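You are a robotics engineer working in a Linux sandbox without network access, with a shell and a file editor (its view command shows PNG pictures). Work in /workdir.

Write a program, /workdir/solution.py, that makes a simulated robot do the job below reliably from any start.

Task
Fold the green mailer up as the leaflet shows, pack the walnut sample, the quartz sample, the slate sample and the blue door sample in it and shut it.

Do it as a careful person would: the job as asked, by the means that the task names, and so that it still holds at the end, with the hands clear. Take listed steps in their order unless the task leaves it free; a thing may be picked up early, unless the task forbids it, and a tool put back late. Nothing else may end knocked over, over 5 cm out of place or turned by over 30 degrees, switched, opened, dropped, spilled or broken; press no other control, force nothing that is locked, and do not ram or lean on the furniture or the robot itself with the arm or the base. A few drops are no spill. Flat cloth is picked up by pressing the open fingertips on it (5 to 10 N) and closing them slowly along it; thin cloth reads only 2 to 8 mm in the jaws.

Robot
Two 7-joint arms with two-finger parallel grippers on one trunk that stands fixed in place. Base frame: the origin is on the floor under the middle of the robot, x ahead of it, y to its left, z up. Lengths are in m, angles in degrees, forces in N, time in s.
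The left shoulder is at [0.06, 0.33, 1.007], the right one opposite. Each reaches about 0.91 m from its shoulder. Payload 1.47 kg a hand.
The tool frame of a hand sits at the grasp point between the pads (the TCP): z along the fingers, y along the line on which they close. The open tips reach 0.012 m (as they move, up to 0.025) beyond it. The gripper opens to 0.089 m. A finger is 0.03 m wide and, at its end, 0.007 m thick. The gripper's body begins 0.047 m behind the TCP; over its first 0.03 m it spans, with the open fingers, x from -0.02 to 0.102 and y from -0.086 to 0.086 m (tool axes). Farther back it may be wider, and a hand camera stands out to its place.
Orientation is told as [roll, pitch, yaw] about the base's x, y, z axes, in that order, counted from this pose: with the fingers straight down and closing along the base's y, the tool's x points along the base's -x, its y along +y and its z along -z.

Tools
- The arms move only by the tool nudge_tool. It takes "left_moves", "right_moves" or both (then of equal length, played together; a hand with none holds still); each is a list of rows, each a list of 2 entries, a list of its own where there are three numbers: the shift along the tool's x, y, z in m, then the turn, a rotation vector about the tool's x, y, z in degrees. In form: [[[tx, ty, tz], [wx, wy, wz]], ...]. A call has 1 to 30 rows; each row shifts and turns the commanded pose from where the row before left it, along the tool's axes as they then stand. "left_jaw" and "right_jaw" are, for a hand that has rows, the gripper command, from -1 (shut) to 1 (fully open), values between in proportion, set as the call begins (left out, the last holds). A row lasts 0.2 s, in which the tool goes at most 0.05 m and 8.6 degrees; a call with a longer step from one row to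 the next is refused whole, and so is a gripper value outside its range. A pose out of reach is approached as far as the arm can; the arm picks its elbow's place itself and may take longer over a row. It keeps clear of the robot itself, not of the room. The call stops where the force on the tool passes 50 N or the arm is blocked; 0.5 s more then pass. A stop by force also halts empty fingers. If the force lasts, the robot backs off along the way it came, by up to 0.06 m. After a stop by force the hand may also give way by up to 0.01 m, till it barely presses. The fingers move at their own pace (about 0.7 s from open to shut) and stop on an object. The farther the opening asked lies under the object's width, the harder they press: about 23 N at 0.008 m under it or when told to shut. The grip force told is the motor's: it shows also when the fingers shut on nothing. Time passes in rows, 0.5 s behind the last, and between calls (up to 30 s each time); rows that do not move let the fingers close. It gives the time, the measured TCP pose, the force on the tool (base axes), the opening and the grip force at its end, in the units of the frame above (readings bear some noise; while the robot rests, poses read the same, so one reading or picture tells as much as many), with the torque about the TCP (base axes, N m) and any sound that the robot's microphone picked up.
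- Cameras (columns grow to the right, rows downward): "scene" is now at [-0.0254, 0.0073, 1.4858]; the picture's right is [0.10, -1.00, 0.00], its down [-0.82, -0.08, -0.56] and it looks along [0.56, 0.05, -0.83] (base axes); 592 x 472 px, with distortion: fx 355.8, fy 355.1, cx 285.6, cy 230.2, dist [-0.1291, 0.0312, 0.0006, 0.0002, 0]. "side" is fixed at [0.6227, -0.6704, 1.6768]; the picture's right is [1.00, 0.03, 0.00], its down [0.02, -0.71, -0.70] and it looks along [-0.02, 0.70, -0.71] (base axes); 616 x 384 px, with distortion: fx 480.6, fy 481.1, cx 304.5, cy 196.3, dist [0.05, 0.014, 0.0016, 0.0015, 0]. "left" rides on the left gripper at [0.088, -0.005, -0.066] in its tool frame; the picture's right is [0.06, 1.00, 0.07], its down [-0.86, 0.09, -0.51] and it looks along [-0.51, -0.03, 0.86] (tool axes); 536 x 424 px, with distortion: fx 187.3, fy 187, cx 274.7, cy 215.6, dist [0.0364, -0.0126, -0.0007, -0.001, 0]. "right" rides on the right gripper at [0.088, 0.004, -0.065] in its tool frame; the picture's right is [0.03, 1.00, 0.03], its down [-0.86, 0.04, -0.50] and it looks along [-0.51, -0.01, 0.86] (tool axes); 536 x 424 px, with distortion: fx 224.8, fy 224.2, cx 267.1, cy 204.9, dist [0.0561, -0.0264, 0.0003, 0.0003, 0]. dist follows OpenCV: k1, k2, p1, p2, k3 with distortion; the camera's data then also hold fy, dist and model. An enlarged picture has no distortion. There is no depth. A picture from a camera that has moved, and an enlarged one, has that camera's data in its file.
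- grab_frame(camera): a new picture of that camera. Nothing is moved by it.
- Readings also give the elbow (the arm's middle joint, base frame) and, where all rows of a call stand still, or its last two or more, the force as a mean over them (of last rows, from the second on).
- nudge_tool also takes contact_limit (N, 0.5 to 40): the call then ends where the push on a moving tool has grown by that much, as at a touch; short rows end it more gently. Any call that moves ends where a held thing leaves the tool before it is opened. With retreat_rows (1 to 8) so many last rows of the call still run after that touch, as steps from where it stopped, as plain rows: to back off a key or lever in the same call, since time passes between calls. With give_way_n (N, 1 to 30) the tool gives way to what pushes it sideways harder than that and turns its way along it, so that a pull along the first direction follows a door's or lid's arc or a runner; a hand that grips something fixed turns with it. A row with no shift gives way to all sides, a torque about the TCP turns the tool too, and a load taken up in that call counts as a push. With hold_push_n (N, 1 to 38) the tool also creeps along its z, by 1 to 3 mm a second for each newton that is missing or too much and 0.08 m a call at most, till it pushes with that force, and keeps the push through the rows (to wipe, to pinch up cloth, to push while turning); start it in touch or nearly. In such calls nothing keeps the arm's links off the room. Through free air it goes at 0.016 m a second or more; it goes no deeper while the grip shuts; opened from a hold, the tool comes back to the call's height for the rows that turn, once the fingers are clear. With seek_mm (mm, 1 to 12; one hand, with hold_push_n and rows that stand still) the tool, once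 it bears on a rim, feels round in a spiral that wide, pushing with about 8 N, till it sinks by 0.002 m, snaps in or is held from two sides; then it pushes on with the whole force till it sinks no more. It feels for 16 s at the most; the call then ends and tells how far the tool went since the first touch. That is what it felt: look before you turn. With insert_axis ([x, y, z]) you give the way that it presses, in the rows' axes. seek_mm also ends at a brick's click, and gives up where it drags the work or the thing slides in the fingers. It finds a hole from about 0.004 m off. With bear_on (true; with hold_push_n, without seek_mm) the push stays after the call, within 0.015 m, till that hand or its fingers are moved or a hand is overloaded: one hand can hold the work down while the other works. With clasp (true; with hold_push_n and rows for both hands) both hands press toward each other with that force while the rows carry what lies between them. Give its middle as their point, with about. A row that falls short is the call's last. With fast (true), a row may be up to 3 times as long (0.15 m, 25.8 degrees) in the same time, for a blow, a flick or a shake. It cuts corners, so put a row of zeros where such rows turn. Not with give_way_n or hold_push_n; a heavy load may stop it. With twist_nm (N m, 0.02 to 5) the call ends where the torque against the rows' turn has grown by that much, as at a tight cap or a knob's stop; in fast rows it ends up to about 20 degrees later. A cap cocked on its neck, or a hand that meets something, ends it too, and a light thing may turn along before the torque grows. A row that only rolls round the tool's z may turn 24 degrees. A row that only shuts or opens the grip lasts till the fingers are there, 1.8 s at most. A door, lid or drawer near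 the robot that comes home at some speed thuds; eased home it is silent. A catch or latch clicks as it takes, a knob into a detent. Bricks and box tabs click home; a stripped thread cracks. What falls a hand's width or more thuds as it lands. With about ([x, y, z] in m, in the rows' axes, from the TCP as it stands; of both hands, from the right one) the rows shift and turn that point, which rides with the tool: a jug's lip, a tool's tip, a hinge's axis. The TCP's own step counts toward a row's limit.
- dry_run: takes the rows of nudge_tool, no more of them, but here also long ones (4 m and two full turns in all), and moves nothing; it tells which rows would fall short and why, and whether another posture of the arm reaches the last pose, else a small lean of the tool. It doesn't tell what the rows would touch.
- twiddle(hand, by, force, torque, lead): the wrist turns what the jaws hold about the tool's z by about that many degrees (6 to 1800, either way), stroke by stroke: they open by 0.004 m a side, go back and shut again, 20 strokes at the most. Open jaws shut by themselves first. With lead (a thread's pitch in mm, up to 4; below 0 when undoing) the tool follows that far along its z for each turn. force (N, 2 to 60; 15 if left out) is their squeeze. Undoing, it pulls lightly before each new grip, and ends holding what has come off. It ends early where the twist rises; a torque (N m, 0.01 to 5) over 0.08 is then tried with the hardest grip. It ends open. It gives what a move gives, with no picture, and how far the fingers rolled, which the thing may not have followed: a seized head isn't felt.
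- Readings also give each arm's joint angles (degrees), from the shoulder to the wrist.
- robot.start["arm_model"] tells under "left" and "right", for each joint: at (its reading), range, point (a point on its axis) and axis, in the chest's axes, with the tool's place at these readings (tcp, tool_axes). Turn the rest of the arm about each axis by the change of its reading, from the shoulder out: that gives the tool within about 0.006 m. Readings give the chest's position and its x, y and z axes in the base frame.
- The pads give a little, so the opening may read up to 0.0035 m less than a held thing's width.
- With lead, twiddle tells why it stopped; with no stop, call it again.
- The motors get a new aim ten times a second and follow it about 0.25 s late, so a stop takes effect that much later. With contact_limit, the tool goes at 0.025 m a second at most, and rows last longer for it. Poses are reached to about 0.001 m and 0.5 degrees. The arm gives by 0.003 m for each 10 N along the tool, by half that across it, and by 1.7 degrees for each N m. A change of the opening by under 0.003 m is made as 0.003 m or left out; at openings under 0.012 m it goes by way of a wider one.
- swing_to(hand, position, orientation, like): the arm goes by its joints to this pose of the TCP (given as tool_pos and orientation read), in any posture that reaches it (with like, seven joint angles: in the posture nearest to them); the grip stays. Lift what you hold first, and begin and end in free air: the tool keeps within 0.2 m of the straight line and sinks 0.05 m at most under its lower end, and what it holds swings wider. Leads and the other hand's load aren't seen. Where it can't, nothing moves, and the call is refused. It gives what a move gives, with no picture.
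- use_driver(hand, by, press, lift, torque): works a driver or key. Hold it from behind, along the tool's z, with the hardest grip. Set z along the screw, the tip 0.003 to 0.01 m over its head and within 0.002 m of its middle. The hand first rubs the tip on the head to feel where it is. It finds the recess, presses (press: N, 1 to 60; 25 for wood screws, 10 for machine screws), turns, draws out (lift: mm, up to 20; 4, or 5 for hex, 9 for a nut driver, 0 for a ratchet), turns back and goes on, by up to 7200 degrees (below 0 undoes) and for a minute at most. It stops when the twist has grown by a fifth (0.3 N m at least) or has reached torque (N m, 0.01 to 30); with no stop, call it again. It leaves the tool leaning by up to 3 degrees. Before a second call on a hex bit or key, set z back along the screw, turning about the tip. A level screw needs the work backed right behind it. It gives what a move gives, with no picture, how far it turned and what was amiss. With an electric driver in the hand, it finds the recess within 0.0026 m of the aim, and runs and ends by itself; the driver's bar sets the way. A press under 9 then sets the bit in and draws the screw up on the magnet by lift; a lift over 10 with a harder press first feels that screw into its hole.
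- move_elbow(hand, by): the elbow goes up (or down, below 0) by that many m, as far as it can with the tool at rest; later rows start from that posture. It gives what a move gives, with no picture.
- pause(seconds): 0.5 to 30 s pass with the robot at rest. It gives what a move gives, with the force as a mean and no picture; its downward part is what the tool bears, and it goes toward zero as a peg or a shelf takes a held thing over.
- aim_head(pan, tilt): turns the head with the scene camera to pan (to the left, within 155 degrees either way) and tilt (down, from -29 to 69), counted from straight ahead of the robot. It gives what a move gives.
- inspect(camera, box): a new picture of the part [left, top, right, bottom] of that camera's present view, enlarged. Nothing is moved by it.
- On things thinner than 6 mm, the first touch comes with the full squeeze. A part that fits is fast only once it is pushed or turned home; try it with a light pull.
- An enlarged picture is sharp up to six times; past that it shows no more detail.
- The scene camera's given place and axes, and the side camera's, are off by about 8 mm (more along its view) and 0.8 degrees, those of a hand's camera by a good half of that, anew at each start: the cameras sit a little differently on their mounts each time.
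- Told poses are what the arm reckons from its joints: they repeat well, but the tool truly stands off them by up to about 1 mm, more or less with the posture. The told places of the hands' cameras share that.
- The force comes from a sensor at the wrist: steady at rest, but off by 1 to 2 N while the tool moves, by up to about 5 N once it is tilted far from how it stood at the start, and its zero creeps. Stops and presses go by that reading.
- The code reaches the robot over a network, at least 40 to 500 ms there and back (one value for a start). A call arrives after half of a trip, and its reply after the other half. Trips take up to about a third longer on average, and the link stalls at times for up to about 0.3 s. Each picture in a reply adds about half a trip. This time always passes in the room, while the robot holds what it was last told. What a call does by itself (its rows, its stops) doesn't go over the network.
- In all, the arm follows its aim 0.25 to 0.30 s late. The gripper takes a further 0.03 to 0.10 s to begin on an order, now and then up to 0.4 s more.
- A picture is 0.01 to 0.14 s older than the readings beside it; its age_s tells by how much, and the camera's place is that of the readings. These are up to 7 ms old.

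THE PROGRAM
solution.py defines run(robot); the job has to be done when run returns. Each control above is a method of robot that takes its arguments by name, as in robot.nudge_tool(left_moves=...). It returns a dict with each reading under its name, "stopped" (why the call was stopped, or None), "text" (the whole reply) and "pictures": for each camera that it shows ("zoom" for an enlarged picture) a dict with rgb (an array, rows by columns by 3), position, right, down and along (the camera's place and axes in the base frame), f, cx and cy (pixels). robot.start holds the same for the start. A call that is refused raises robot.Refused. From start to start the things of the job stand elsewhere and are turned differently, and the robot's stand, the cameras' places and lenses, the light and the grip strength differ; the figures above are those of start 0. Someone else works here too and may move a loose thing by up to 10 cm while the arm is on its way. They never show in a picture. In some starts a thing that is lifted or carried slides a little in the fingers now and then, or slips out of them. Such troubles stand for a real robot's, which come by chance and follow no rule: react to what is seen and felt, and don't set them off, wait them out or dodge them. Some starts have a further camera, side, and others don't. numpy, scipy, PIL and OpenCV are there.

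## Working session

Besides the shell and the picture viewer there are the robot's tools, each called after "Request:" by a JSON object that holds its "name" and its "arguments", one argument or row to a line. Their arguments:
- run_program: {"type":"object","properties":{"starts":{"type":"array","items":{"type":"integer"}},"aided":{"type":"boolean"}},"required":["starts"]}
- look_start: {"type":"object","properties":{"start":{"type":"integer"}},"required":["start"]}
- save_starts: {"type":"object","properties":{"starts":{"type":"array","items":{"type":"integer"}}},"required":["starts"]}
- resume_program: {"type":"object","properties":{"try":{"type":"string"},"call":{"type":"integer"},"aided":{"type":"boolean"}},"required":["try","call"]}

Start 0 reads:
time_s: 0.0
left_tool_pos: [0.4894, 0.4477, 1.0399]
left_orientation: [0.0, 0.0, 0.0]
left_ft_force: [0.0, 0.0, 0.0]
left_moment: [0.0, 0.0, 0.0]
left_width: 0.0888
left_grasp_force: 0.1
left_joint angles: [-72.1, -11.2, 52.1, 112.0, 9.1, 75.2, 157.2]
left_elbow: [0.0918, 0.2929, 1.301]
right_tool_pos: [0.4148, -0.5163, 1.0152]
right_orientation: [0.1, 0.0, 0.0]
right_ft_force: [0.0, 0.0, 0.0]
right_moment: [0.0, 0.0, 0.0]
right_width: 0.0888
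right_grasp_force: 0.1
right_joint angles: [-60.3, -17.1, 28.9, 124.2, 8.7, 71.1, 144.7]
right_elbow: [0.0609, -0.281, 1.301]
chest position: [0.0, 0.0001, 1.0071]
chest axes: [[1.0, 0.0003, 0.0], [-0.0003, 1.0, 0.0], [0.0, 0.0, 1.0]]
head pan, tilt: [5.5, 55.9]
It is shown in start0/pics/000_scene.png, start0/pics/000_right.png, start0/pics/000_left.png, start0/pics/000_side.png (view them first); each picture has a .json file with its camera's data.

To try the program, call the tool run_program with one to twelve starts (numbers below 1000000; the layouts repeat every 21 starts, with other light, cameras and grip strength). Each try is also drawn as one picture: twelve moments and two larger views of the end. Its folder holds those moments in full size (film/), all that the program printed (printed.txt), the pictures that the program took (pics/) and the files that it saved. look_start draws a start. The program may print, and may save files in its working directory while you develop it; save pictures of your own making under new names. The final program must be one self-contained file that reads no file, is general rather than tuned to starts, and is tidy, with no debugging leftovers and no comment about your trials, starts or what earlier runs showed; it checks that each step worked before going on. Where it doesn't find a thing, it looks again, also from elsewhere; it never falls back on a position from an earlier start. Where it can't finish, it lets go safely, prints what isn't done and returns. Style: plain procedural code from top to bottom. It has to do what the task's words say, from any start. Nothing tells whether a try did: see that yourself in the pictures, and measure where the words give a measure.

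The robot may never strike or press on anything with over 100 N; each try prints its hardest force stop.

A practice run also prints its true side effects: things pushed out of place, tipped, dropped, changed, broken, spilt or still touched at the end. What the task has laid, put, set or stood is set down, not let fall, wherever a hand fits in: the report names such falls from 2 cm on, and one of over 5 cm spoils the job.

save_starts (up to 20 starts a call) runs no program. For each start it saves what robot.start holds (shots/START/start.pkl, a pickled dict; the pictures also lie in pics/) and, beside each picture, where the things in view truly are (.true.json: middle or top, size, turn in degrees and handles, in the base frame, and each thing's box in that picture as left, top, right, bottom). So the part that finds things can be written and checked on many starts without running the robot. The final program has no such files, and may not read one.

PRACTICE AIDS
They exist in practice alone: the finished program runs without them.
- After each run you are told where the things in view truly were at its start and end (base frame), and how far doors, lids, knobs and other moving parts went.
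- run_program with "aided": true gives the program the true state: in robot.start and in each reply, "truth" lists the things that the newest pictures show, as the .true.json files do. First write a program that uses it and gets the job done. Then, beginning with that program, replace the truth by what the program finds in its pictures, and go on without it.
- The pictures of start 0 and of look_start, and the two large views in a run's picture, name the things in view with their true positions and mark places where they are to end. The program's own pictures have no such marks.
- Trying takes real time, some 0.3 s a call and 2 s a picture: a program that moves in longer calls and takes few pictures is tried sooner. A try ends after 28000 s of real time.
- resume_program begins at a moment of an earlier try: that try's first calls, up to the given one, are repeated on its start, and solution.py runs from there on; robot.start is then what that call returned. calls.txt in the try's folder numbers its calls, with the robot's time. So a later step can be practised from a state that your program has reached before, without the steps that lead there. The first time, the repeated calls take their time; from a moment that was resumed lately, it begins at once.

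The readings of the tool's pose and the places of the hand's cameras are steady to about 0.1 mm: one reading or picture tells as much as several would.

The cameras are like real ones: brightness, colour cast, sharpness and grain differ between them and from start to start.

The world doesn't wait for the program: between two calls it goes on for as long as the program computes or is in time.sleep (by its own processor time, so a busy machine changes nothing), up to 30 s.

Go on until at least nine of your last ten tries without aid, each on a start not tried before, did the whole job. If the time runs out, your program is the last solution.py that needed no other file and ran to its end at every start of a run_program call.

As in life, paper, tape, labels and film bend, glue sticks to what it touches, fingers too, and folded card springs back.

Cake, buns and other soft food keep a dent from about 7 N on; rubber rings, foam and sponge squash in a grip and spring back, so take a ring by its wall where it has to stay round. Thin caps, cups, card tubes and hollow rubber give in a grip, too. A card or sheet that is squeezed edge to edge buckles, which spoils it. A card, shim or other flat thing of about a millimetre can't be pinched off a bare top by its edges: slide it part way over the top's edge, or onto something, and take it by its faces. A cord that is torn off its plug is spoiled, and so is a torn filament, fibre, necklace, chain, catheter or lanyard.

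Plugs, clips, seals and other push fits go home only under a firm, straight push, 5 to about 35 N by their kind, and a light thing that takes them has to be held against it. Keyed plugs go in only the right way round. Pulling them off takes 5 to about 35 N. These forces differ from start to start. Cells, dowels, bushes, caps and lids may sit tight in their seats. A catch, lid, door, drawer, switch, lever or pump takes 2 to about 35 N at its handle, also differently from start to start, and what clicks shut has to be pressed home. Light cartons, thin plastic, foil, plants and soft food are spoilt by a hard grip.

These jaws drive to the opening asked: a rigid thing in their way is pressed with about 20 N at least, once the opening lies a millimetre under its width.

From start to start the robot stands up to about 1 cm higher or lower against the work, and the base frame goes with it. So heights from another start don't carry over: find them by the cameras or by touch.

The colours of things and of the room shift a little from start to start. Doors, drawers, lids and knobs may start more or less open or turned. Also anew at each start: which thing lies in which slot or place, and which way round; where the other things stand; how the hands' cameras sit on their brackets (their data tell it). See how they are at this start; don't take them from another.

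```bash
cd /workdir && ls -laR . | head -50 && cat start0/pics/*.json | head -150; nproc; free -g
```

```text
.:
total 16
drwxr-xr-x  4 agent agent 4096 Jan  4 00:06 .
drwxr-xr-x 22 root  root  4096 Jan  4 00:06 ..
drwxr-xr-x  2 agent agent 4096 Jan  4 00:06 pics
drwxr-xr-x  3 agent agent 4096 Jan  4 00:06 start0

./pics:
total 8
drwxr-xr-x 2 agent agent 4096 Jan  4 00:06 .
drwxr-xr-x 4 agent agent 4096 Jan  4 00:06 ..

./start0:
total 12
drwxr-xr-x 3 agent agent 4096 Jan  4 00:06 .
drwxr-xr-x 4 agent agent 4096 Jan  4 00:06 ..
drwxr-xr-x 2 agent agent 4096 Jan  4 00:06 pics

./start0/pics:
total 1476
drwxr-xr-x 2 agent agent   4096 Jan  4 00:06 .
drwxr-xr-x 3 agent agent   4096 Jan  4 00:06 ..
-rw-r--r-- 1 agent agent    277 Jan  1  1970 000_left.json
-rw-r--r-- 1 agent agent 315705 Jan  1  1970 000_left.png
-rw-r--r-- 1 agent agent    278 Jan  1  1970 000_right.json
-rw-r--r-- 1 agent agent 336431 Jan  1  1970 000_right.png
-rw-r--r-- 1 agent agent    276 Jan  1  1970 000_scene.json
-rw-r--r-- 1 agent agent 456863 Jan  1  1970 000_scene.png
-rw-r--r-- 1 agent agent    271 Jan  1  1970 000_side.json
-rw-r--r-- 1 agent agent 365644 Jan  1  1970 000_side.png
{"position": [0.4004, 0.4425, 1.1068], "right": [-0.0567, 0.9958, -0.0717], "down": [0.8554, 0.0855, 0.511], "along": [0.515, -0.0323, -0.8566], "f": 187.3, "cx": 274.7, "cy": 215.6, "fy": 187.0, "dist": [0.0364, -0.0126, -0.0007, -0.001, 0], "model": "radial", "age_s": 0.135}{"position": [0.3265, -0.512, 1.0813], "right": [-0.0301, 0.9991, -0.0285], "down": [0.8623, 0.0405, 0.5048], "along": [0.5055, -0.0094, -0.8628], "f": 224.8, "cx": 267.1, "cy": 204.9, "fy": 224.2, "dist": [0.0561, -0.0264, 0.0003, 0.0003, 0], "model": "radial", "age_s": 0.116}{"position": [-0.0254, 0.0073, 1.4858], "right": [0.0959, -0.9954, 0.0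], "down": [-0.8246, -0.0795, -0.5601], "along": [0.5575, 0.0537, -0.8285], "f": 355.8, "cx": 285.6, "cy": 230.2, "fy": 355.1, "dist": [-0.1291, 0.0312, 0.0006, 0.0002, 0], "model": "radial", "age_s": 0.12}{"position": [0.6227, -0.6704, 1.6768], "right": [0.9995, 0.032, 0.0], "down": [0.0228, -0.7113, -0.7025], "along": [-0.0225, 0.7021, -0.7117], "f": 480.6, "cx": 304.5, "cy": 196.3, "fy": 481.1, "dist": [0.05, 0.014, 0.0016, 0.0015, 0], "model": "radial", "age_s": 0.131}2
               total        used        free      shared  buff/cache   available
Mem:               3           0           3           0           0           3
Swap:              0           0           0
```

View /workdir/start0/pics/000_scene.png

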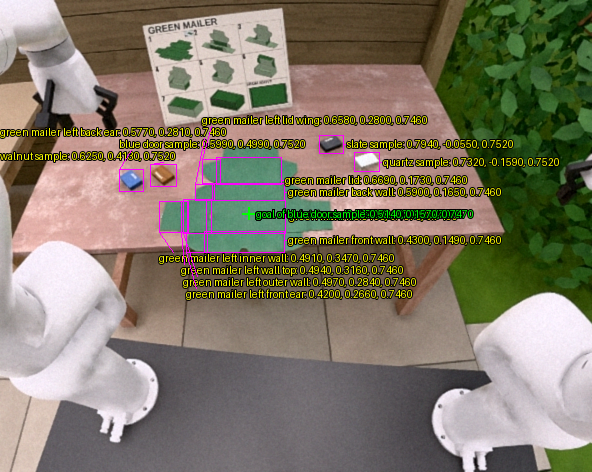

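View /workdir/start0/pics/000_right.png

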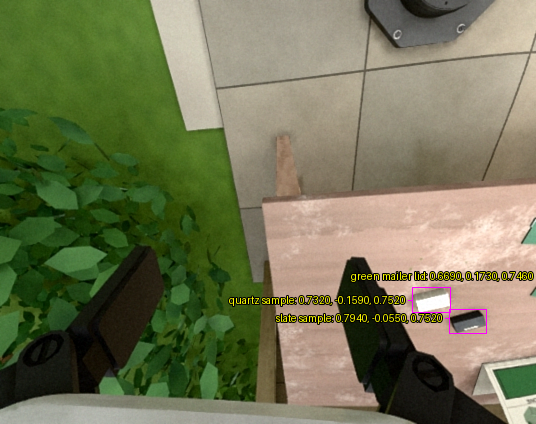

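View /workdir/start0/pics/000_left.png

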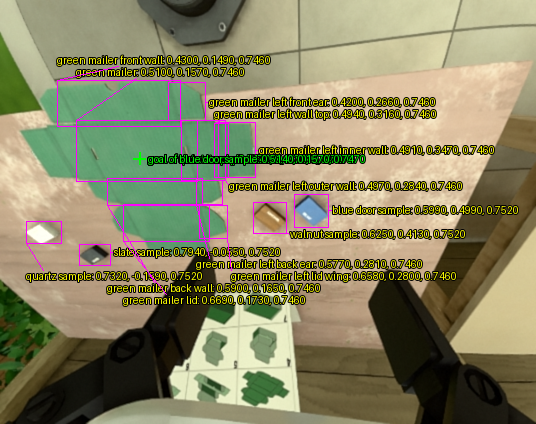

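View /workdir/start0/pics/000_side.png

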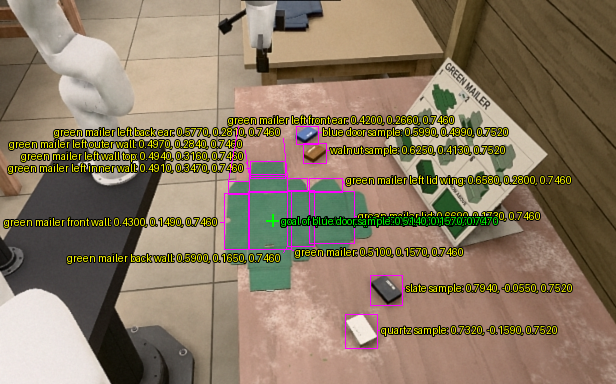

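Request:
{"name": "save_starts", "arguments": {
  "starts": [0,1,2,3,4,5,6,7,8,9,10,11,12,13,14,15,16,17,18,19]
}}

```text
shots/0: start.pkl, pics/000_scene.true.json, pics/000_right.true.json, pics/000_left.true.json, pics/000_side.true.json
shots/1: start.pkl, pics/000_scene.true.json, pics/000_right.true.json, pics/000_left.true.json, pics/000_side.true.json
shots/2: start.pkl, pics/000_scene.true.json, pics/000_right.true.json, pics/000_left.true.json, pics/000_side.true.json
shots/3: start.pkl, pics/000_scene.true.json, pics/000_right.true.json, pics/000_left.true.json, pics/000_side.true.json
shots/4: start.pkl, pics/000_scene.true.json, pics/000_right.true.json, pics/000_left.true.json, pics/000_side.true.json
shots/5: start.pkl, pics/000_scene.true.json, pics/000_right.true.json, pics/000_left.true.json, pics/000_side.true.json
shots/6: start.pkl, pics/000_scene.true.json, pics/000_right.true.json, pics/000_left.true.json, pics/000_side.true.json
shots/7: start.pkl, pics/000_scene.true.json, pics/000_right.true.json, pics/000_left.true.json, pics/000_side.true.json
shots/8: start.pkl, pics/000_scene.true.json, pics/000_right.true.json, pics/000_left.true.json, pics/000_side.true.json
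shots/9: start.pkl, pics/000_scene.true.json, pics/000_right.true.json, pics/000_left.true.json, pics/000_side.true.json
shots/10: start.pkl, pics/000_scene.true.json, pics/000_right.true.json, pics/000_left.true.json, pics/000_side.true.json
shots/11: start.pkl, pics/000_scene.true.json, pics/000_right.true.json, pics/000_left.true.json, pics/000_side.true.json
shots/12: start.pkl, pics/000_scene.true.json, pics/000_right.true.json, pics/000_left.true.json, pics/000_side.true.json
shots/13: start.pkl, pics/000_scene.true.json, pics/000_right.true.json, pics/000_left.true.json, pics/000_side.true.json
shots/14: start.pkl, pics/000_scene.true.json, pics/000_right.true.json, pics/000_left.true.json, pics/000_side.true.json
shots/15: start.pkl, pics/000_scene.true.json, pics/000_right.true.json, pics/000_left.true.json, pics/000_side.true.json
shots/16: start.pkl, pics/000_scene.true.json, pics/000_right.true.json, pics/000_left.true.json, pics/000_side.true.json
shots/17: start.pkl, pics/000_scene.true.json, pics/000_right.true.json, pics/000_left.true.json, pics/000_side.true.json
shots/18: start.pkl, pics/000_scene.true.json, pics/000_right.true.json, pics/000_left.true.json, pics/000_side.true.json
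shots/19: start.pkl, pics/000_scene.true.json, pics/000_right.true.json, pics/000_left.true.json, pics/000_side.true.json
```

```bash
cd /workdir && ls shots/0 shots/0/pics; cat shots/0/pics/000_scene.true.json; echo; python3 -c "
import pickle
d=pickle.load(open('shots/0/start.pkl','rb'))
for k,v in d.items():
    if k!='pictures': print(k,':',v)
for k,v in d['pictures'].items():
    print(k,{a:(b if a!='rgb' else b.shape) for a,b in v.items()})
"; python3 -c "import cv2,scipy,numpy; print(cv2.__version__,scipy.__version__,numpy.__version__)"; pip list 2>/dev/null
```

```text
shots/0:
pics
start.pkl

shots/0/pics:
000_left.json
000_left.png
000_left.true.json
000_right.json
000_right.png
000_right.true.json
000_scene.json
000_scene.png
000_scene.true.json
000_side.json
000_side.png
000_side.true.json
{"time_s": 0.0, "things": [{"name": "green mailer", "centre": [0.51, 0.157, 0.746], "size": [0.196, 0.103, 0.003], "yaw": -84.0, "tilt": 0, "foot_top_z": [0.744, 0.747], "box": [206, 200, 285, 233]}, {"name": "walnut sample", "centre": [0.625, 0.413, 0.752], "size": [0.06, 0.04, 0.016], "yaw": -129.0, "tilt": 0, "foot_top_z": [0.744, 0.76], "box": [150, 164, 176, 186]}, {"name": "green mailer inside", "top": [0.514, 0.157, 0.747], "size": [0.152, 0.076], "yaw": -84.0}, {"name": "quartz sample", "centre": [0.732, -0.159, 0.752], "size": [0.06, 0.04, 0.016], "yaw": -62.0, "tilt": 0, "foot_top_z": [0.744, 0.76], "box": [354, 152, 379, 171]}, {"name": "slate sample", "centre": [0.794, -0.055, 0.752], "size": [0.06, 0.04, 0.016], "yaw": 124.0, "tilt": 0, "foot_top_z": [0.744, 0.76], "box": [319, 135, 343, 153]}, {"name": "blue door sample", "centre": [0.599, 0.499, 0.752], "size": [0.06, 0.04, 0.016], "yaw": 50.0, "tilt": 0, "foot_top_z": [0.744, 0.76], "box": [119, 169, 143,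 191]}, {"name": "green mailer left inner wall", "centre": [0.491, 0.347, 0.746], "handles": [[0.489, 0.368, 0.746]], "moves": "turns", "axis": [1.0, 0.1, 0.0], "pivot": [0.494, 0.319, 0.746], "now": 0.0, "shut_open": [90.0, 0.0], "box": [159, 201, 187, 232]}, {"name": "green mailer left wall top", "centre": [0.494, 0.316, 0.746], "moves": "turns", "axis": [1.0, 0.1, 0.0], "pivot": [0.495, 0.312, 0.746], "now": -0.0, "shut_open": [90.0, 0.0], "box": [181, 201, 188, 232]}, {"name": "green mailer left outer wall", "centre": [0.497, 0.284, 0.746], "moves": "turns", "axis": [1.0, 0.1, 0.0], "pivot": [0.5, 0.255, 0.746], "now": -0.0, "shut_open": [90.0, 0.0], "box": [183, 199, 211, 233]}, {"name": "green mailer left back ear", "centre": [0.577, 0.281, 0.746], "handles": [[0.572, 0.298, 0.746]], "moves": "turns", "axis": [1.0, 0.1, 0.0], "pivot": [0.581, 0.259, 0.746], "now": 0.0, "shut_open": [90.0, 0.0], "box": [195, 184, 214, 200]}, {"name": "green mailer left front ear", "centre": [0.42, 0.266, 0.746], "handles": [[0.422, 0.283, 0.746]], "moves": "turns", "axis": [1.0, 0.1, 0.0], "pivot": [0.42, 0.243, 0.746], "now": -0.0, "shut_open": [90.0, 0.0], "box": [186, 233, 207, 252]}, {"name": "green mailer left lid wing", "centre": [0.658, 0.28, 0.746], "handles": [[0.667, 0.301, 0.746]], "moves": "turns", "axis": [1.0, 0.1, 0.0], "pivot": [0.658, 0.259, 0.746], "now": 0.0, "shut_open": [90.0, 0.0], "box": [202, 159, 220, 183]}, {"name": "green mailer back wall", "centre": [0.59, 0.165, 0.746], "moves": "turns", "axis": [0.1, -1.0, 0.0], "pivot": [0.561, 0.162, 0.746], "now": -0.0, "shut_open": [90.0, 0.0], "box": [212, 183, 284, 200]}, {"name": "green mailer front wall", "centre": [0.43, 0.149, 0.746], "moves": "turns", "axis": [-0.1, 1.0, 0.0], "pivot": [0.459, 0.152, 0.746],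 "now": -0.0, "shut_open": [90.0, 0.0], "box": [204, 231, 284, 252]}, {"name": "green mailer lid", "centre": [0.669, 0.173, 0.746], "moves": "turns", "axis": [0.1, -1.0, 0.0], "pivot": [0.619, 0.168, 0.746], "now": -0.0, "shut_open": [90.0, 0.0], "box": [216, 157, 281, 184]}]}
stopped : None
text : time_s: 0.0
left_tool_pos: [0.4894, 0.4477, 1.0399]
left_orientation: [0.0, 0.0, 0.0]
left_ft_force: [0.0, 0.0, 0.0]
left_moment: [0.0, 0.0, 0.0]
left_width: 0.0888
left_grasp_force: 0.1
left_joint angles: [-72.1, -11.2, 52.1, 112.0, 9.1, 75.2, 157.2]
left_elbow: [0.0918, 0.2929, 1.301]
right_tool_pos: [0.4148, -0.5163, 1.0152]
right_orientation: [0.1, 0.0, 0.0]
right_ft_force: [0.0, 0.0, 0.0]
right_moment: [0.0, 0.0, 0.0]
right_width: 0.0888
right_grasp_force: 0.1
right_joint angles: [-60.3, -17.1, 28.9, 124.2, 8.7, 71.1, 144.7]
right_elbow: [0.0609, -0.281, 1.301]
chest position: [0.0, 0.0001, 1.0071]
chest axes: [[1.0, 0.0003, 0.0], [-0.0003, 1.0, 0.0], [0.0, 0.0, 1.0]]
head pan, tilt: [5.5, 55.9]
time_s : 0.0
left_tool_pos : [0.4894, 0.4477, 1.0399]
left_orientation : [0.0, 0.0, 0.0]
left_ft_force : [0.0, 0.0, 0.0]
left_moment : [0.0, 0.0, 0.0]
left_width : 0.0888
left_grasp_force : 0.1
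left_joint angles : [-72.1, -11.2, 52.1, 112.0, 9.1, 75.2, 157.2]
left_elbow : [0.0918, 0.2929, 1.301]
right_tool_pos : [0.4148, -0.5163, 1.0152]
right_orientation : [0.1, 0.0, 0.0]
right_ft_force : [0.0, 0.0, 0.0]
right_moment : [0.0, 0.0, 0.0]
right_width : 0.0888
right_grasp_force : 0.1
right_joint angles : [-60.3, -17.1, 28.9, 124.2, 8.7, 71.1, 144.7]
right_elbow : [0.0609, -0.281, 1.301]
chest position : [0.0, 0.0001, 1.0071]
chest axes : [[1.0, 0.0003, 0.0], [-0.0003, 1.0, 0.0], [0.0, 0.0, 1.0]]
head pan, tilt : [5.5, 55.9]
arm_model : {'left': {'at': [-72.05, -11.18, 52.11, 111.98, 9.11, 75.17, 157.18], 'range': [[-175.0, 175.0], [-116.0, 118.0], [-175.0, 175.0], [-3.0, 181.0], [-175.0, 175.0], [-95.0, 178.0], [-175.0, 175.0]], 'point': [[0.06, 0.33, 0.0], [0.06, 0.33, 0.0], [0.0425, 0.2759, 0.2874], [0.0916, 0.2933, 0.2937], [0.4196, 0.418, 0.2797], [0.4196, 0.418, 0.2797], [0.4896, 0.4475, 0.1827]], 'axis': [[0.0, 0.0, -1.0], [-0.9513, 0.3082, 0.0], [0.0598, 0.1845, -0.981], [-0.3456, 0.9258, 0.1531], [-0.8908, -0.375, 0.2567], [-0.388, 0.9217, 0.0], [0.0007, 0.0003, 1.0]], 'slides': [False, False, False, False, False, False, False], 'tcp': [0.4895, 0.4474, 0.0329], 'tool_axes': [[-1.0, -0.0001, 0.0007], [-0.0001, 1.0, -0.0003], [-0.0007, -0.0003, -1.0]]}, 'right': {'at': [-60.31, -17.14, 28.92, 124.22, 8.73, 71.1, 144.7], 'range': [[-175.0, 175.0], [-116.0, 118.0], [-175.0, 175.0], [-3.0, 181.0], [-175.0, 175.0], [-95.0, 178.0], [-175.0, 175.0]], 'point': [[0.06, -0.33, 0.0], [0.06, -0.33, 0.0], [0.0172, -0.255, 0.28], [0.061, -0.2806, 0.2935], [0.3525, -0.4727, 0.255], [0.3525, -0.4727, 0.255], [0.4145, -0.5165, 0.158]], 'axis': [[0.0, 0.0, 1.0], [0.8688, 0.4952, 0.0], [-0.1459, 0.256, 0.9556], [0.5316, 0.8349, -0.1425], [0.772, -0.5468, -0.3241], [0.5783, 0.8158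, 0.0011], [0.0005, 0.001, -1.0]], 'slides': [False, False, False, False, False, False, False], 'tcp': [0.4146, -0.5164, 0.0082], 'tool_axes': [[-1.0, 0.0006, -0.0004], [0.0006, 1.0, 0.001], [0.0005, 0.001, -1.0]]}}
scene {'position': array([-0.0254,  0.0073,  1.4858]), 'right': array([ 0.0959, -0.9954,  0.    ]), 'down': array([-0.8246, -0.0795, -0.5601]), 'along': array([ 0.5575,  0.0537, -0.8285]), 'f': 355.8, 'cx': 285.6, 'cy': 230.2, 'fy': 355.1, 'dist': array([-0.1291,  0.0312,  0.0006,  0.0002,  0.    ]), 'model': 'radial', 'age_s': 0.12, 'rgb': (472, 592, 3)}
right {'position': array([ 0.3265, -0.512 ,  1.0813]), 'right': array([-0.0301,  0.9991, -0.0285]), 'down': array([0.8623, 0.0405, 0.5048]), 'along': array([ 0.5055, -0.0094, -0.8628]), 'f': 224.8, 'cx': 267.1, 'cy': 204.9, 'fy': 224.2, 'dist': array([ 0.0561, -0.0264,  0.0003,  0.0003,  0.    ]), 'model': 'radial', 'age_s': 0.116, 'rgb': (424, 536, 3)}
left {'position': array([0.4004, 0.4425, 1.1068]), 'right': array([-0.0567,  0.9958, -0.0717]), 'down': array([0.8554, 0.0855, 0.511 ]), 'along': array([ 0.515 , -0.0323, -0.8566]), 'f': 187.3, 'cx': 274.7, 'cy': 215.6, 'fy': 187.0, 'dist': array([ 0.0364, -0.0126, -0.0007, -0.001 ,  0.    ]), 'model': 'radial', 'age_s': 0.135, 'rgb': (424, 536, 3)}
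side {'position': array([ 0.6227, -0.6704,  1.6768]), 'right': array([0.9995, 0.032 , 0.    ]), 'down': array([ 0.0228, -0.7113, -0.7025]), 'along': array([-0.0225,  0.7021, -0.7117]), 'f': 480.6, 'cx': 304.5, 'cy': 196.3, 'fy': 481.1, 'dist': array([0.05  , 0.014 , 0.0016, 0.0015, 0.    ]), 'model': 'radial', 'age_s': 0.131, 'rgb': (384, 616, 3)}
4.12.0 1.16.1 2.3.5
```

Request:
{"name": "save_starts", "arguments": {
  "starts": [20,21,22,23,24,25,26,27,28,29,30,31,32,33,34,35,36,37,38,39]
}}

```text
shots/20: start.pkl, pics/000_scene.true.json, pics/000_right.true.json, pics/000_left.true.json, pics/000_side.true.json
shots/21: start.pkl, pics/000_scene.true.json, pics/000_right.true.json, pics/000_left.true.json, pics/000_side.true.json
shots/22: start.pkl, pics/000_scene.true.json, pics/000_right.true.json, pics/000_left.true.json, pics/000_side.true.json
shots/23: start.pkl, pics/000_scene.true.json, pics/000_right.true.json, pics/000_left.true.json, pics/000_side.true.json
shots/24: start.pkl, pics/000_scene.true.json, pics/000_right.true.json, pics/000_left.true.json, pics/000_side.true.json
shots/25: start.pkl, pics/000_scene.true.json, pics/000_right.true.json, pics/000_left.true.json, pics/000_side.true.json
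shots/26: start.pkl, pics/000_scene.true.json, pics/000_right.true.json, pics/000_left.true.json, pics/000_side.true.json
shots/27: start.pkl, pics/000_scene.true.json, pics/000_right.true.json, pics/000_left.true.json, pics/000_side.true.json
shots/28: start.pkl, pics/000_scene.true.json, pics/000_right.true.json, pics/000_left.true.json, pics/000_side.true.json
shots/29: start.pkl, pics/000_scene.true.json, pics/000_right.true.json, pics/000_left.true.json, pics/000_side.true.json
shots/30: start.pkl, pics/000_scene.true.json, pics/000_right.true.json, pics/000_left.true.json, pics/000_side.true.json
shots/31: start.pkl, pics/000_scene.true.json, pics/000_right.true.json, pics/000_left.true.json, pics/000_side.true.json
shots/32: start.pkl, pics/000_scene.true.json, pics/000_right.true.json, pics/000_left.true.json, pics/000_side.true.json
shots/33: start.pkl, pics/000_scene.true.json, pics/000_right.true.json, pics/000_left.true.json, pics/000_side.true.json
shots/34: start.pkl, pics/000_scene.true.json, pics/000_right.true.json, pics/000_left.true.json, pics/000_side.true.json
shots/35: start.pkl, pics/000_scene.true.json, pics/000_right.true.json, pics/000_left.true.json, pics/000_side.true.json
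shots/36: start.pkl, pics/000_scene.true.json, pics/000_right.true.json, pics/000_left.true.json, pics/000_side.true.json
shots/37: start.pkl, pics/000_scene.true.json, pics/000_right.true.json, pics/000_left.true.json, pics/000_side.true.json
shots/38: start.pkl, pics/000_scene.true.json, pics/000_right.true.json, pics/000_left.true.json, pics/000_side.true.json
shots/39: start.pkl, pics/000_scene.true.json, pics/000_right.true.json, pics/000_left.true.json, pics/000_side.true.json
```

```bash
cd /workdir && cat > summ.py <<'E'
import json,glob,pickle
for s in range(40):
    T={}
    for f in glob.glob(f'shots/{s}/pics/*.true.json'):
        for t in json.load(open(f))['things']: T[t['name']]=t
    d=pickle.load(open(f'shots/{s}/start.pkl','rb'))
    m=T['green mailer']
    print(s,m['centre'],m['size'],m['yaw'],list(d['pictures']), d['left_tool_pos'],d['right_tool_pos'],d['head pan, tilt'])
    print('    ',[(n.split()[0],t['centre'][:2],t['yaw']) for n,t in T.items() if 'mailer' not in n], {tuple(t['size']) for n,t in T.items() if 'mailer' not in n})
    if s==0: print(list(T))
E
python3 summ.py
python3 -c "
from PIL import Image
W=Image.new('RGB',(592*4,472*3))
for i in range(12):
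    W.paste(Image.open(f'shots/{i}/pics/000_scene.png'),((i%4)*592,(i//4)*472))
W.save('/tmp/m.png')
"
```

```text
0 [0.51, 0.157, 0.746] [0.196, 0.103, 0.003] -84.0 ['scene', 'right', 'left', 'side'] [0.4894, 0.4477, 1.0399] [0.4148, -0.5163, 1.0152] [5.5, 55.9]
     [('walnut', [0.625, 0.413], -129.0), ('quartz', [0.732, -0.159], -62.0), ('slate', [0.794, -0.055], 124.0), ('blue', [0.599, 0.499], 50.0)] {(0.06, 0.04, 0.016)}
['green mailer', 'walnut sample', 'green mailer inside', 'quartz sample', 'slate sample', 'blue door sample', 'green mailer left inner wall', 'green mailer left wall top', 'green mailer left outer wall', 'green mailer left back ear', 'green mailer left front ear', 'green mailer left lid wing', 'green mailer back wall', 'green mailer front wall', 'green mailer lid']
1 [0.645, 0.284, 0.745] [0.196, 0.103, 0.003] 23.0 ['scene', 'right', 'left', 'side'] [0.4562, 0.45, 0.9789] [0.4623, -0.0117, 1.0606] [20.3, 45.9]
     [('walnut', [0.662, -0.016], -150.0), ('quartz', [0.433, 0.505], 84.0), ('slate', [0.681, 0.618], 174.0), ('blue', [0.773, -0.107], 28.0)] {(0.06, 0.04, 0.016)}
2 [0.56, -0.015, 0.733] [0.196, 0.103, 0.003] -8.0 ['scene', 'right', 'left', 'side'] [0.4028, 0.2282, 1.0541] [0.4419, -0.14, 1.0483] [6.9, 42.8]
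     [('walnut', [0.838, -0.192], 51.0), ('quartz', [0.596, 0.378], 135.0), ('slate', [0.56, -0.297], 52.0), ('blue', [0.524, 0.454], 29.0)] {(0.06, 0.04, 0.016)}
3 [0.6, -0.101, 0.746] [0.196, 0.103, 0.003] -63.0 ['scene', 'right', 'left', 'side'] [0.4432, 0.1329, 1.046] [0.551, -0.3621, 1.0177] [-16.0, 48.5]
     [('walnut', [0.882, 0.095], 22.0), ('quartz', [0.753, 0.177], -92.0), ('slate', [0.443, -0.364], -12.0), ('blue', [0.452, -0.493], 38.0)] {(0.06, 0.04, 0.016)}
4 [0.574, -0.293, 0.738] [0.196, 0.103, 0.003] -85.0 ['scene', 'right', 'left', 'side'] [0.4599, -0.0486, 0.9728] [0.4228, -0.4816, 1.0389] [-16.0, 50.3]
     [('walnut', [0.714, -0.015], -108.0), ('quartz', [0.609, -0.618], 40.0), ('slate', [0.538, 0.105], 134.0), ('blue', [0.439, -0.491], -40.0)] {(0.06, 0.04, 0.016)}
5 [0.598, 0.201, 0.747] [0.196, 0.103, 0.003] -143.0 ['scene', 'right', 'left', 'side'] [0.4465, 0.2932, 0.9802] [0.4564, -0.0766, 1.0338] [11.1, 52.0]
     [('walnut', [0.385, 0.305], 106.0), ('quartz', [0.757, -0.251], 136.0), ('slate', [0.612, 0.496], 42.0), ('blue', [0.562, -0.102], 151.0)] {(0.06, 0.04, 0.016)}
6 [0.619, 0.135, 0.744] [0.196, 0.103, 0.003] 63.0 ['scene', 'right', 'left', 'side'] [0.4873, 0.386, 1.0135] [0.4959, -0.0639, 1.0377] [19.0, 54.1]
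     [('walnut', [0.56, -0.145], -46.0), ('quartz', [0.676, 0.413], -103.0), ('slate', [0.717, -0.145], 170.0), ('blue', [0.531, 0.485], 95.0)] {(0.06, 0.04, 0.016)}
7 [0.547, -0.014, 0.747] [0.196, 0.103, 0.003] -110.0 ['scene', 'right', 'left', 'side'] [0.4365, 0.1534, 1.0352] [0.4232, -0.1874, 1.0684] [-3.8, 39.2]
     [('walnut', [0.731, 0.196], -104.0), ('quartz', [0.574, -0.445], 146.0), ('slate', [0.601, 0.264], 131.0), ('blue', [0.703, -0.287], 167.0)] {(0.06, 0.04, 0.016)}
8 [0.58, -0.156, 0.732] [0.196, 0.103, 0.003] 89.0 ['scene', 'right', 'left', 'side'] [0.4514, 0.0996, 0.9949] [0.4228, -0.3258, 1.0262] [-13.4, 49.6]
     [('walnut', [0.553, -0.402], 164.0), ('quartz', [0.779, 0.012], 54.0), ('slate', [0.623, 0.154], -24.0), ('blue', [0.428, -0.337], 89.0)] {(0.06, 0.04, 0.016)}
9 [0.632, 0.17, 0.734] [0.196, 0.103, 0.003] 158.0 ['scene', 'right', 'left', 'side'] [0.5064, 0.3775, 0.9747] [0.3904, -0.0269, 1.0498] [17.8, 51.0]
     [('walnut', [0.523, 0.528], 81.0), ('quartz', [0.747, 0.432], 106.0), ('slate', [0.639, -0.106], -96.0), ('blue', [0.511, -0.184], 121.0)] {(0.06, 0.04, 0.016)}
10 [0.571, -0.088, 0.734] [0.196, 0.103, 0.003] -73.0 ['scene', 'right', 'left', 'side'] [0.4913, 0.092, 0.9964] [0.5466, -0.3261, 0.9921] [0.8, 49.6]
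     [('walnut', [0.437, -0.343], -51.0), ('quartz', [0.613, 0.23], 135.0), ('slate', [0.603, -0.383], 25.0), ('blue', [0.432, 0.218], -130.0)] {(0.06, 0.04, 0.016)}
11 [0.514, 0.102, 0.749] [0.196, 0.103, 0.003] -87.0 ['scene', 'right', 'left', 'side'] [0.4511, 0.285, 0.9803] [0.379, -0.0989, 1.0706] [3.7, 51.0]
     [('walnut', [0.736, -0.105], -29.0), ('quartz', [0.418, 0.344], -162.0), ('slate', [0.575, 0.34], 99.0), ('blue', [0.489, -0.212], 164.0)] {(0.06, 0.04, 0.016)}
12 [0.603, 0.04, 0.737] [0.196, 0.103, 0.003] -129.0 ['scene', 'right', 'left', 'side'] [0.4588, 0.2733, 1.0264] [0.5174, -0.2427, 1.0067] [0.3, 46.6]
     [('walnut', [0.579, 0.403], 38.0), ('quartz', [0.786, 0.252], -148.0), ('slate', [0.651, -0.249], -125.0), ('blue', [0.594, -0.349], -121.0)] {(0.06, 0.04, 0.016)}
13 [0.575, 0.228, 0.736] [0.196, 0.103, 0.003] 98.0 ['scene', 'right', 'left', 'side'] [0.4633, 0.3994, 1.0707] [0.4611, -0.0408, 0.9743] [17.7, 46.9]
     [('walnut', [0.755, -0.049], 48.0), ('quartz', [0.577, 0.503], 12.0), ('slate', [0.45, 0.521], -23.0), ('blue', [0.827, 0.033], 110.0)] {(0.06, 0.04, 0.016)}
14 [0.557, 0.035, 0.744] [0.196, 0.103, 0.003] 103.0 ['scene', 'right', 'left', 'side'] [0.4157, 0.2048, 1.0848] [0.4471, -0.1184, 1.0433] [8.7, 49.5]
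     [('walnut', [0.501, 0.373], -151.0), ('quartz', [0.739, -0.103], -17.0), ('slate', [0.601, -0.218], 23.0), ('blue', [0.611, 0.482], 59.0)] {(0.06, 0.04, 0.016)}
15 [0.539, 0.171, 0.735] [0.196, 0.103, 0.003] -92.0 ['scene', 'right', 'left', 'side'] [0.3988, 0.2987, 1.0769] [0.5618, -0.029, 0.9949] [17.1, 50.9]
     [('walnut', [0.72, -0.092], -120.0), ('quartz', [0.576, 0.484], -173.0), ('slate', [0.369, 0.389], -170.0), ('blue', [0.811, -0.029], -64.0)] {(0.06, 0.04, 0.016)}
16 [0.553, -0.045, 0.736] [0.196, 0.103, 0.003] -48.0 ['scene', 'right', 'left', 'side'] [0.5034, 0.1079, 0.9898] [0.4375, -0.2776, 0.9974] [-3.6, 52.3]
     [('walnut', [0.505, -0.335], 152.0), ('quartz', [0.369, -0.394], -100.0), ('slate', [0.537, 0.306], 90.0), ('blue', [0.789, 0.205], 70.0)] {(0.06, 0.04, 0.016)}
17 [0.604, 0.049, 0.736] [0.196, 0.103, 0.003] 84.0 ['scene', 'right', 'left', 'side'] [0.4418, 0.243, 1.0478] [0.4718, -0.1846, 0.9902] [9.0, 45.4]
     [('walnut', [0.578, 0.403], -56.0), ('quartz', [0.544, -0.271], -67.0), ('slate', [0.493, 0.362], 98.0), ('blue', [0.745, -0.175], 25.0)] {(0.06, 0.04, 0.016)}
18 [0.494, 0.154, 0.746] [0.196, 0.103, 0.003] 154.0 ['scene', 'right', 'left', 'side'] [0.4348, 0.3113, 1.012] [0.4491, -0.113, 1.0556] [4.2, 51.4]
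     [('walnut', [0.803, -0.185], -122.0), ('quartz', [0.549, -0.275], -91.0), ('slate', [0.398, 0.38], -65.0), ('blue', [0.59, 0.38], 71.0)] {(0.06, 0.04, 0.016)}
19 [0.544, 0.133, 0.734] [0.196, 0.103, 0.003] -41.0 ['scene', 'right', 'left', 'side'] [0.5026, 0.4363, 0.9738] [0.4503, -0.1078, 1.0023] [15.1, 52.8]
     [('walnut', [0.639, -0.129], -127.0), ('quartz', [0.507, 0.412], -92.0), ('slate', [0.733, -0.107], 105.0), ('blue', [0.387, 0.386], 135.0)] {(0.06, 0.04, 0.016)}
20 [0.689, -0.317, 0.742] [0.196, 0.103, 0.003] 61.0 ['scene', 'right', 'left', 'side'] [0.4628, -0.0092, 1.0472] [0.3883, -0.5021, 1.0629] [-18.8, 49.9]
     [('walnut', [0.409, -0.373], -82.0), ('quartz', [0.651, -0.002], -163.0), ('slate', [0.552, -0.581], 47.0), ('blue', [0.512, 0.059], -53.0)] {(0.06, 0.04, 0.016)}
21 [0.51, 0.157, 0.737] [0.196, 0.103, 0.003] -84.0 ['scene', 'right', 'left', 'side'] [0.4537, 0.4219, 0.978] [0.4147, -0.5164, 1.0183] [3.0, 55.0]
     [('walnut', [0.625, 0.413], -129.0), ('quartz', [0.732, -0.159], -62.0), ('slate', [0.794, -0.055], 124.0), ('blue', [0.599, 0.499], 50.0)] {(0.06, 0.04, 0.016)}
22 [0.645, 0.284, 0.746] [0.196, 0.103, 0.003] 23.0 ['scene', 'right', 'left', 'side'] [0.464, 0.4384, 1.0087] [0.463, 0.0123, 1.037] [14.1, 50.1]
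     [('walnut', [0.662, -0.016], -150.0), ('quartz', [0.433, 0.505], 84.0), ('slate', [0.682, 0.618], 174.0), ('blue', [0.773, -0.107], 28.0)] {(0.06, 0.04, 0.016)}
23 [0.56, -0.015, 0.746] [0.196, 0.103, 0.003] -8.0 ['scene', 'right', 'left', 'side'] [0.4154, 0.2047, 1.0153] [0.4381, -0.1483, 0.998] [6.5, 49.3]
     [('walnut', [0.838, -0.192], 51.0), ('quartz', [0.595, 0.378], 135.0), ('slate', [0.56, -0.297], 52.0), ('blue', [0.524, 0.455], 29.0)] {(0.06, 0.04, 0.016)}
24 [0.6, -0.101, 0.749] [0.196, 0.103, 0.003] -63.0 ['scene', 'right', 'left', 'side'] [0.4015, 0.5384, 1.0562] [0.4098, -0.3313, 1.037] [-17.1, 48.5]
     [('walnut', [0.882, 0.095], 22.0), ('quartz', [0.753, 0.177], -92.0), ('slate', [0.443, -0.364], -12.0), ('blue', [0.452, -0.493], 38.0)] {(0.06, 0.04, 0.016)}
25 [0.574, -0.293, 0.743] [0.196, 0.103, 0.003] -85.0 ['scene', 'right', 'left', 'side'] [0.4602, -0.0522, 0.9995] [0.4276, -0.4773, 1.0092] [-20.4, 50.0]
     [('walnut', [0.714, -0.015], -108.0), ('quartz', [0.609, -0.618], 40.0), ('slate', [0.538, 0.105], 134.0), ('blue', [0.439, -0.491], -40.0)] {(0.06, 0.04, 0.016)}
26 [0.598, 0.201, 0.751] [0.196, 0.103, 0.003] -143.0 ['scene', 'right', 'left', 'side'] [0.3921, 0.2456, 1.0614] [0.3896, -0.0385, 1.0606] [6.2, 50.4]
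     [('walnut', [0.385, 0.305], 106.0), ('quartz', [0.757, -0.251], 136.0), ('slate', [0.612, 0.496], 42.0), ('blue', [0.562, -0.102], 151.0)] {(0.06, 0.04, 0.016)}
27 [0.619, 0.135, 0.744] [0.196, 0.103, 0.003] 63.0 ['scene', 'right', 'left', 'side'] [0.4658, 0.3712, 1.0191] [0.3808, -0.0913, 1.0771] [19.1, 42.6]
     [('walnut', [0.56, -0.145], -46.0), ('quartz', [0.676, 0.413], -103.0), ('slate', [0.717, -0.145], 170.0), ('blue', [0.531, 0.485], 95.0)] {(0.06, 0.04, 0.016)}
28 [0.547, -0.014, 0.739] [0.196, 0.103, 0.003] -110.0 ['scene', 'right', 'left', 'side'] [0.5273, 0.2255, 0.9843] [0.4619, -0.2213, 1.015] [-4.7, 50.0]
     [('walnut', [0.731, 0.196], -104.0), ('quartz', [0.574, -0.445], 146.0), ('slate', [0.601, 0.264], 131.0), ('blue', [0.703, -0.287], 167.0)] {(0.06, 0.04, 0.016)}
29 [0.58, -0.156, 0.742] [0.196, 0.103, 0.003] 89.0 ['scene', 'right', 'left', 'side'] [0.4111, 0.5226, 1.0697] [0.3794, -0.2646, 1.0728] [-10.0, 49.8]
     [('walnut', [0.553, -0.402], 164.0), ('quartz', [0.779, 0.012], 54.0), ('slate', [0.623, 0.154], -24.0), ('blue', [0.428, -0.337], 89.0)] {(0.06, 0.04, 0.016)}
30 [0.632, 0.17, 0.738] [0.196, 0.103, 0.003] 158.0 ['scene', 'right', 'left', 'side'] [0.4178, 0.3051, 1.0555] [0.3833, -0.0819, 1.063] [12.3, 49.5]
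     [('walnut', [0.523, 0.528], 81.0), ('quartz', [0.747, 0.432], 106.0), ('slate', [0.639, -0.106], -96.0), ('blue', [0.511, -0.184], 121.0)] {(0.06, 0.04, 0.016)}
31 [0.571, -0.088, 0.736] [0.196, 0.103, 0.003] -73.0 ['scene', 'right', 'left', 'side'] [0.4391, 0.1464, 1.0344] [0.5467, -0.3453, 1.0296] [-7.2, 53.9]
     [('walnut', [0.437, -0.343], -51.0), ('quartz', [0.613, 0.23], 135.0), ('slate', [0.603, -0.383], 25.0), ('blue', [0.432, 0.218], -130.0)] {(0.06, 0.04, 0.016)}
32 [0.514, 0.102, 0.732] [0.196, 0.103, 0.003] -87.0 ['scene', 'right', 'left', 'side'] [0.3769, 0.2687, 1.0719] [0.442, -0.1362, 1.0251] [7.4, 52.5]
     [('walnut', [0.736, -0.105], -29.0), ('quartz', [0.418, 0.344], -162.0), ('slate', [0.575, 0.34], 99.0), ('blue', [0.489, -0.212], 164.0)] {(0.06, 0.04, 0.016)}
33 [0.603, 0.04, 0.734] [0.196, 0.103, 0.003] -129.0 ['scene', 'right', 'left', 'side'] [0.4277, 0.2498, 1.0527] [0.6138, -0.2408, 0.9727] [-2.2, 50.9]
     [('walnut', [0.579, 0.403], 38.0), ('quartz', [0.786, 0.252], -148.0), ('slate', [0.651, -0.249], -125.0), ('blue', [0.594, -0.349], -121.0)] {(0.06, 0.04, 0.016)}
34 [0.575, 0.228, 0.751] [0.196, 0.103, 0.003] 98.0 ['scene', 'right', 'left', 'side'] [0.4548, 0.4498, 1.0514] [0.462, -0.0161, 1.0561] [19.4, 46.7]
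     [('walnut', [0.755, -0.049], 48.0), ('quartz', [0.578, 0.502], 12.0), ('slate', [0.45, 0.521], -23.0), ('blue', [0.827, 0.033], 110.0)] {(0.06, 0.04, 0.016)}
35 [0.557, 0.035, 0.739] [0.196, 0.103, 0.003] 103.0 ['scene', 'right', 'left', 'side'] [0.4448, 0.2427, 1.0294] [0.4359, -0.1553, 1.0004] [9.5, 49.4]
     [('walnut', [0.501, 0.373], -151.0), ('quartz', [0.739, -0.103], -17.0), ('slate', [0.601, -0.218], 23.0), ('blue', [0.611, 0.482], 59.0)] {(0.06, 0.04, 0.016)}
36 [0.539, 0.171, 0.736] [0.196, 0.103, 0.003] -92.0 ['scene', 'right', 'left', 'side'] [0.374, 0.2727, 1.0771] [0.4625, -0.0108, 1.0678] [14.5, 50.9]
     [('walnut', [0.72, -0.092], -120.0), ('quartz', [0.576, 0.484], -173.0), ('slate', [0.369, 0.389], -170.0), ('blue', [0.811, -0.029], -64.0)] {(0.06, 0.04, 0.016)}
37 [0.553, -0.045, 0.739] [0.196, 0.103, 0.003] -48.0 ['scene', 'right', 'left', 'side'] [0.4326, 0.1645, 1.023] [0.423, -0.2804, 1.0469] [-4.9, 51.1]
     [('walnut', [0.505, -0.335], 152.0), ('quartz', [0.369, -0.394], -100.0), ('slate', [0.537, 0.306], 90.0), ('blue', [0.789, 0.205], 70.0)] {(0.06, 0.04, 0.016)}
38 [0.604, 0.049, 0.743] [0.196, 0.103, 0.003] 84.0 ['scene', 'right', 'left', 'side'] [0.4127, 0.2089, 1.0649] [0.4404, -0.1417, 0.9837] [17.1, 53.8]
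     [('walnut', [0.578, 0.403], -56.0), ('quartz', [0.544, -0.271], -67.0), ('slate', [0.493, 0.361], 98.0), ('blue', [0.745, -0.175], 25.0)] {(0.06, 0.04, 0.016)}
39 [0.494, 0.154, 0.743] [0.196, 0.103, 0.003] 154.0 ['scene', 'right', 'left', 'side'] [0.4417, 0.2665, 1.0029] [0.4506, -0.1053, 1.0257] [8.7, 51.1]
     [('walnut', [0.803, -0.185], -122.0), ('quartz', [0.549, -0.275], -91.0), ('slate', [0.398, 0.38], -65.0), ('blue', [0.59, 0.38], 71.0)] {(0.06, 0.04, 0.016)}
```

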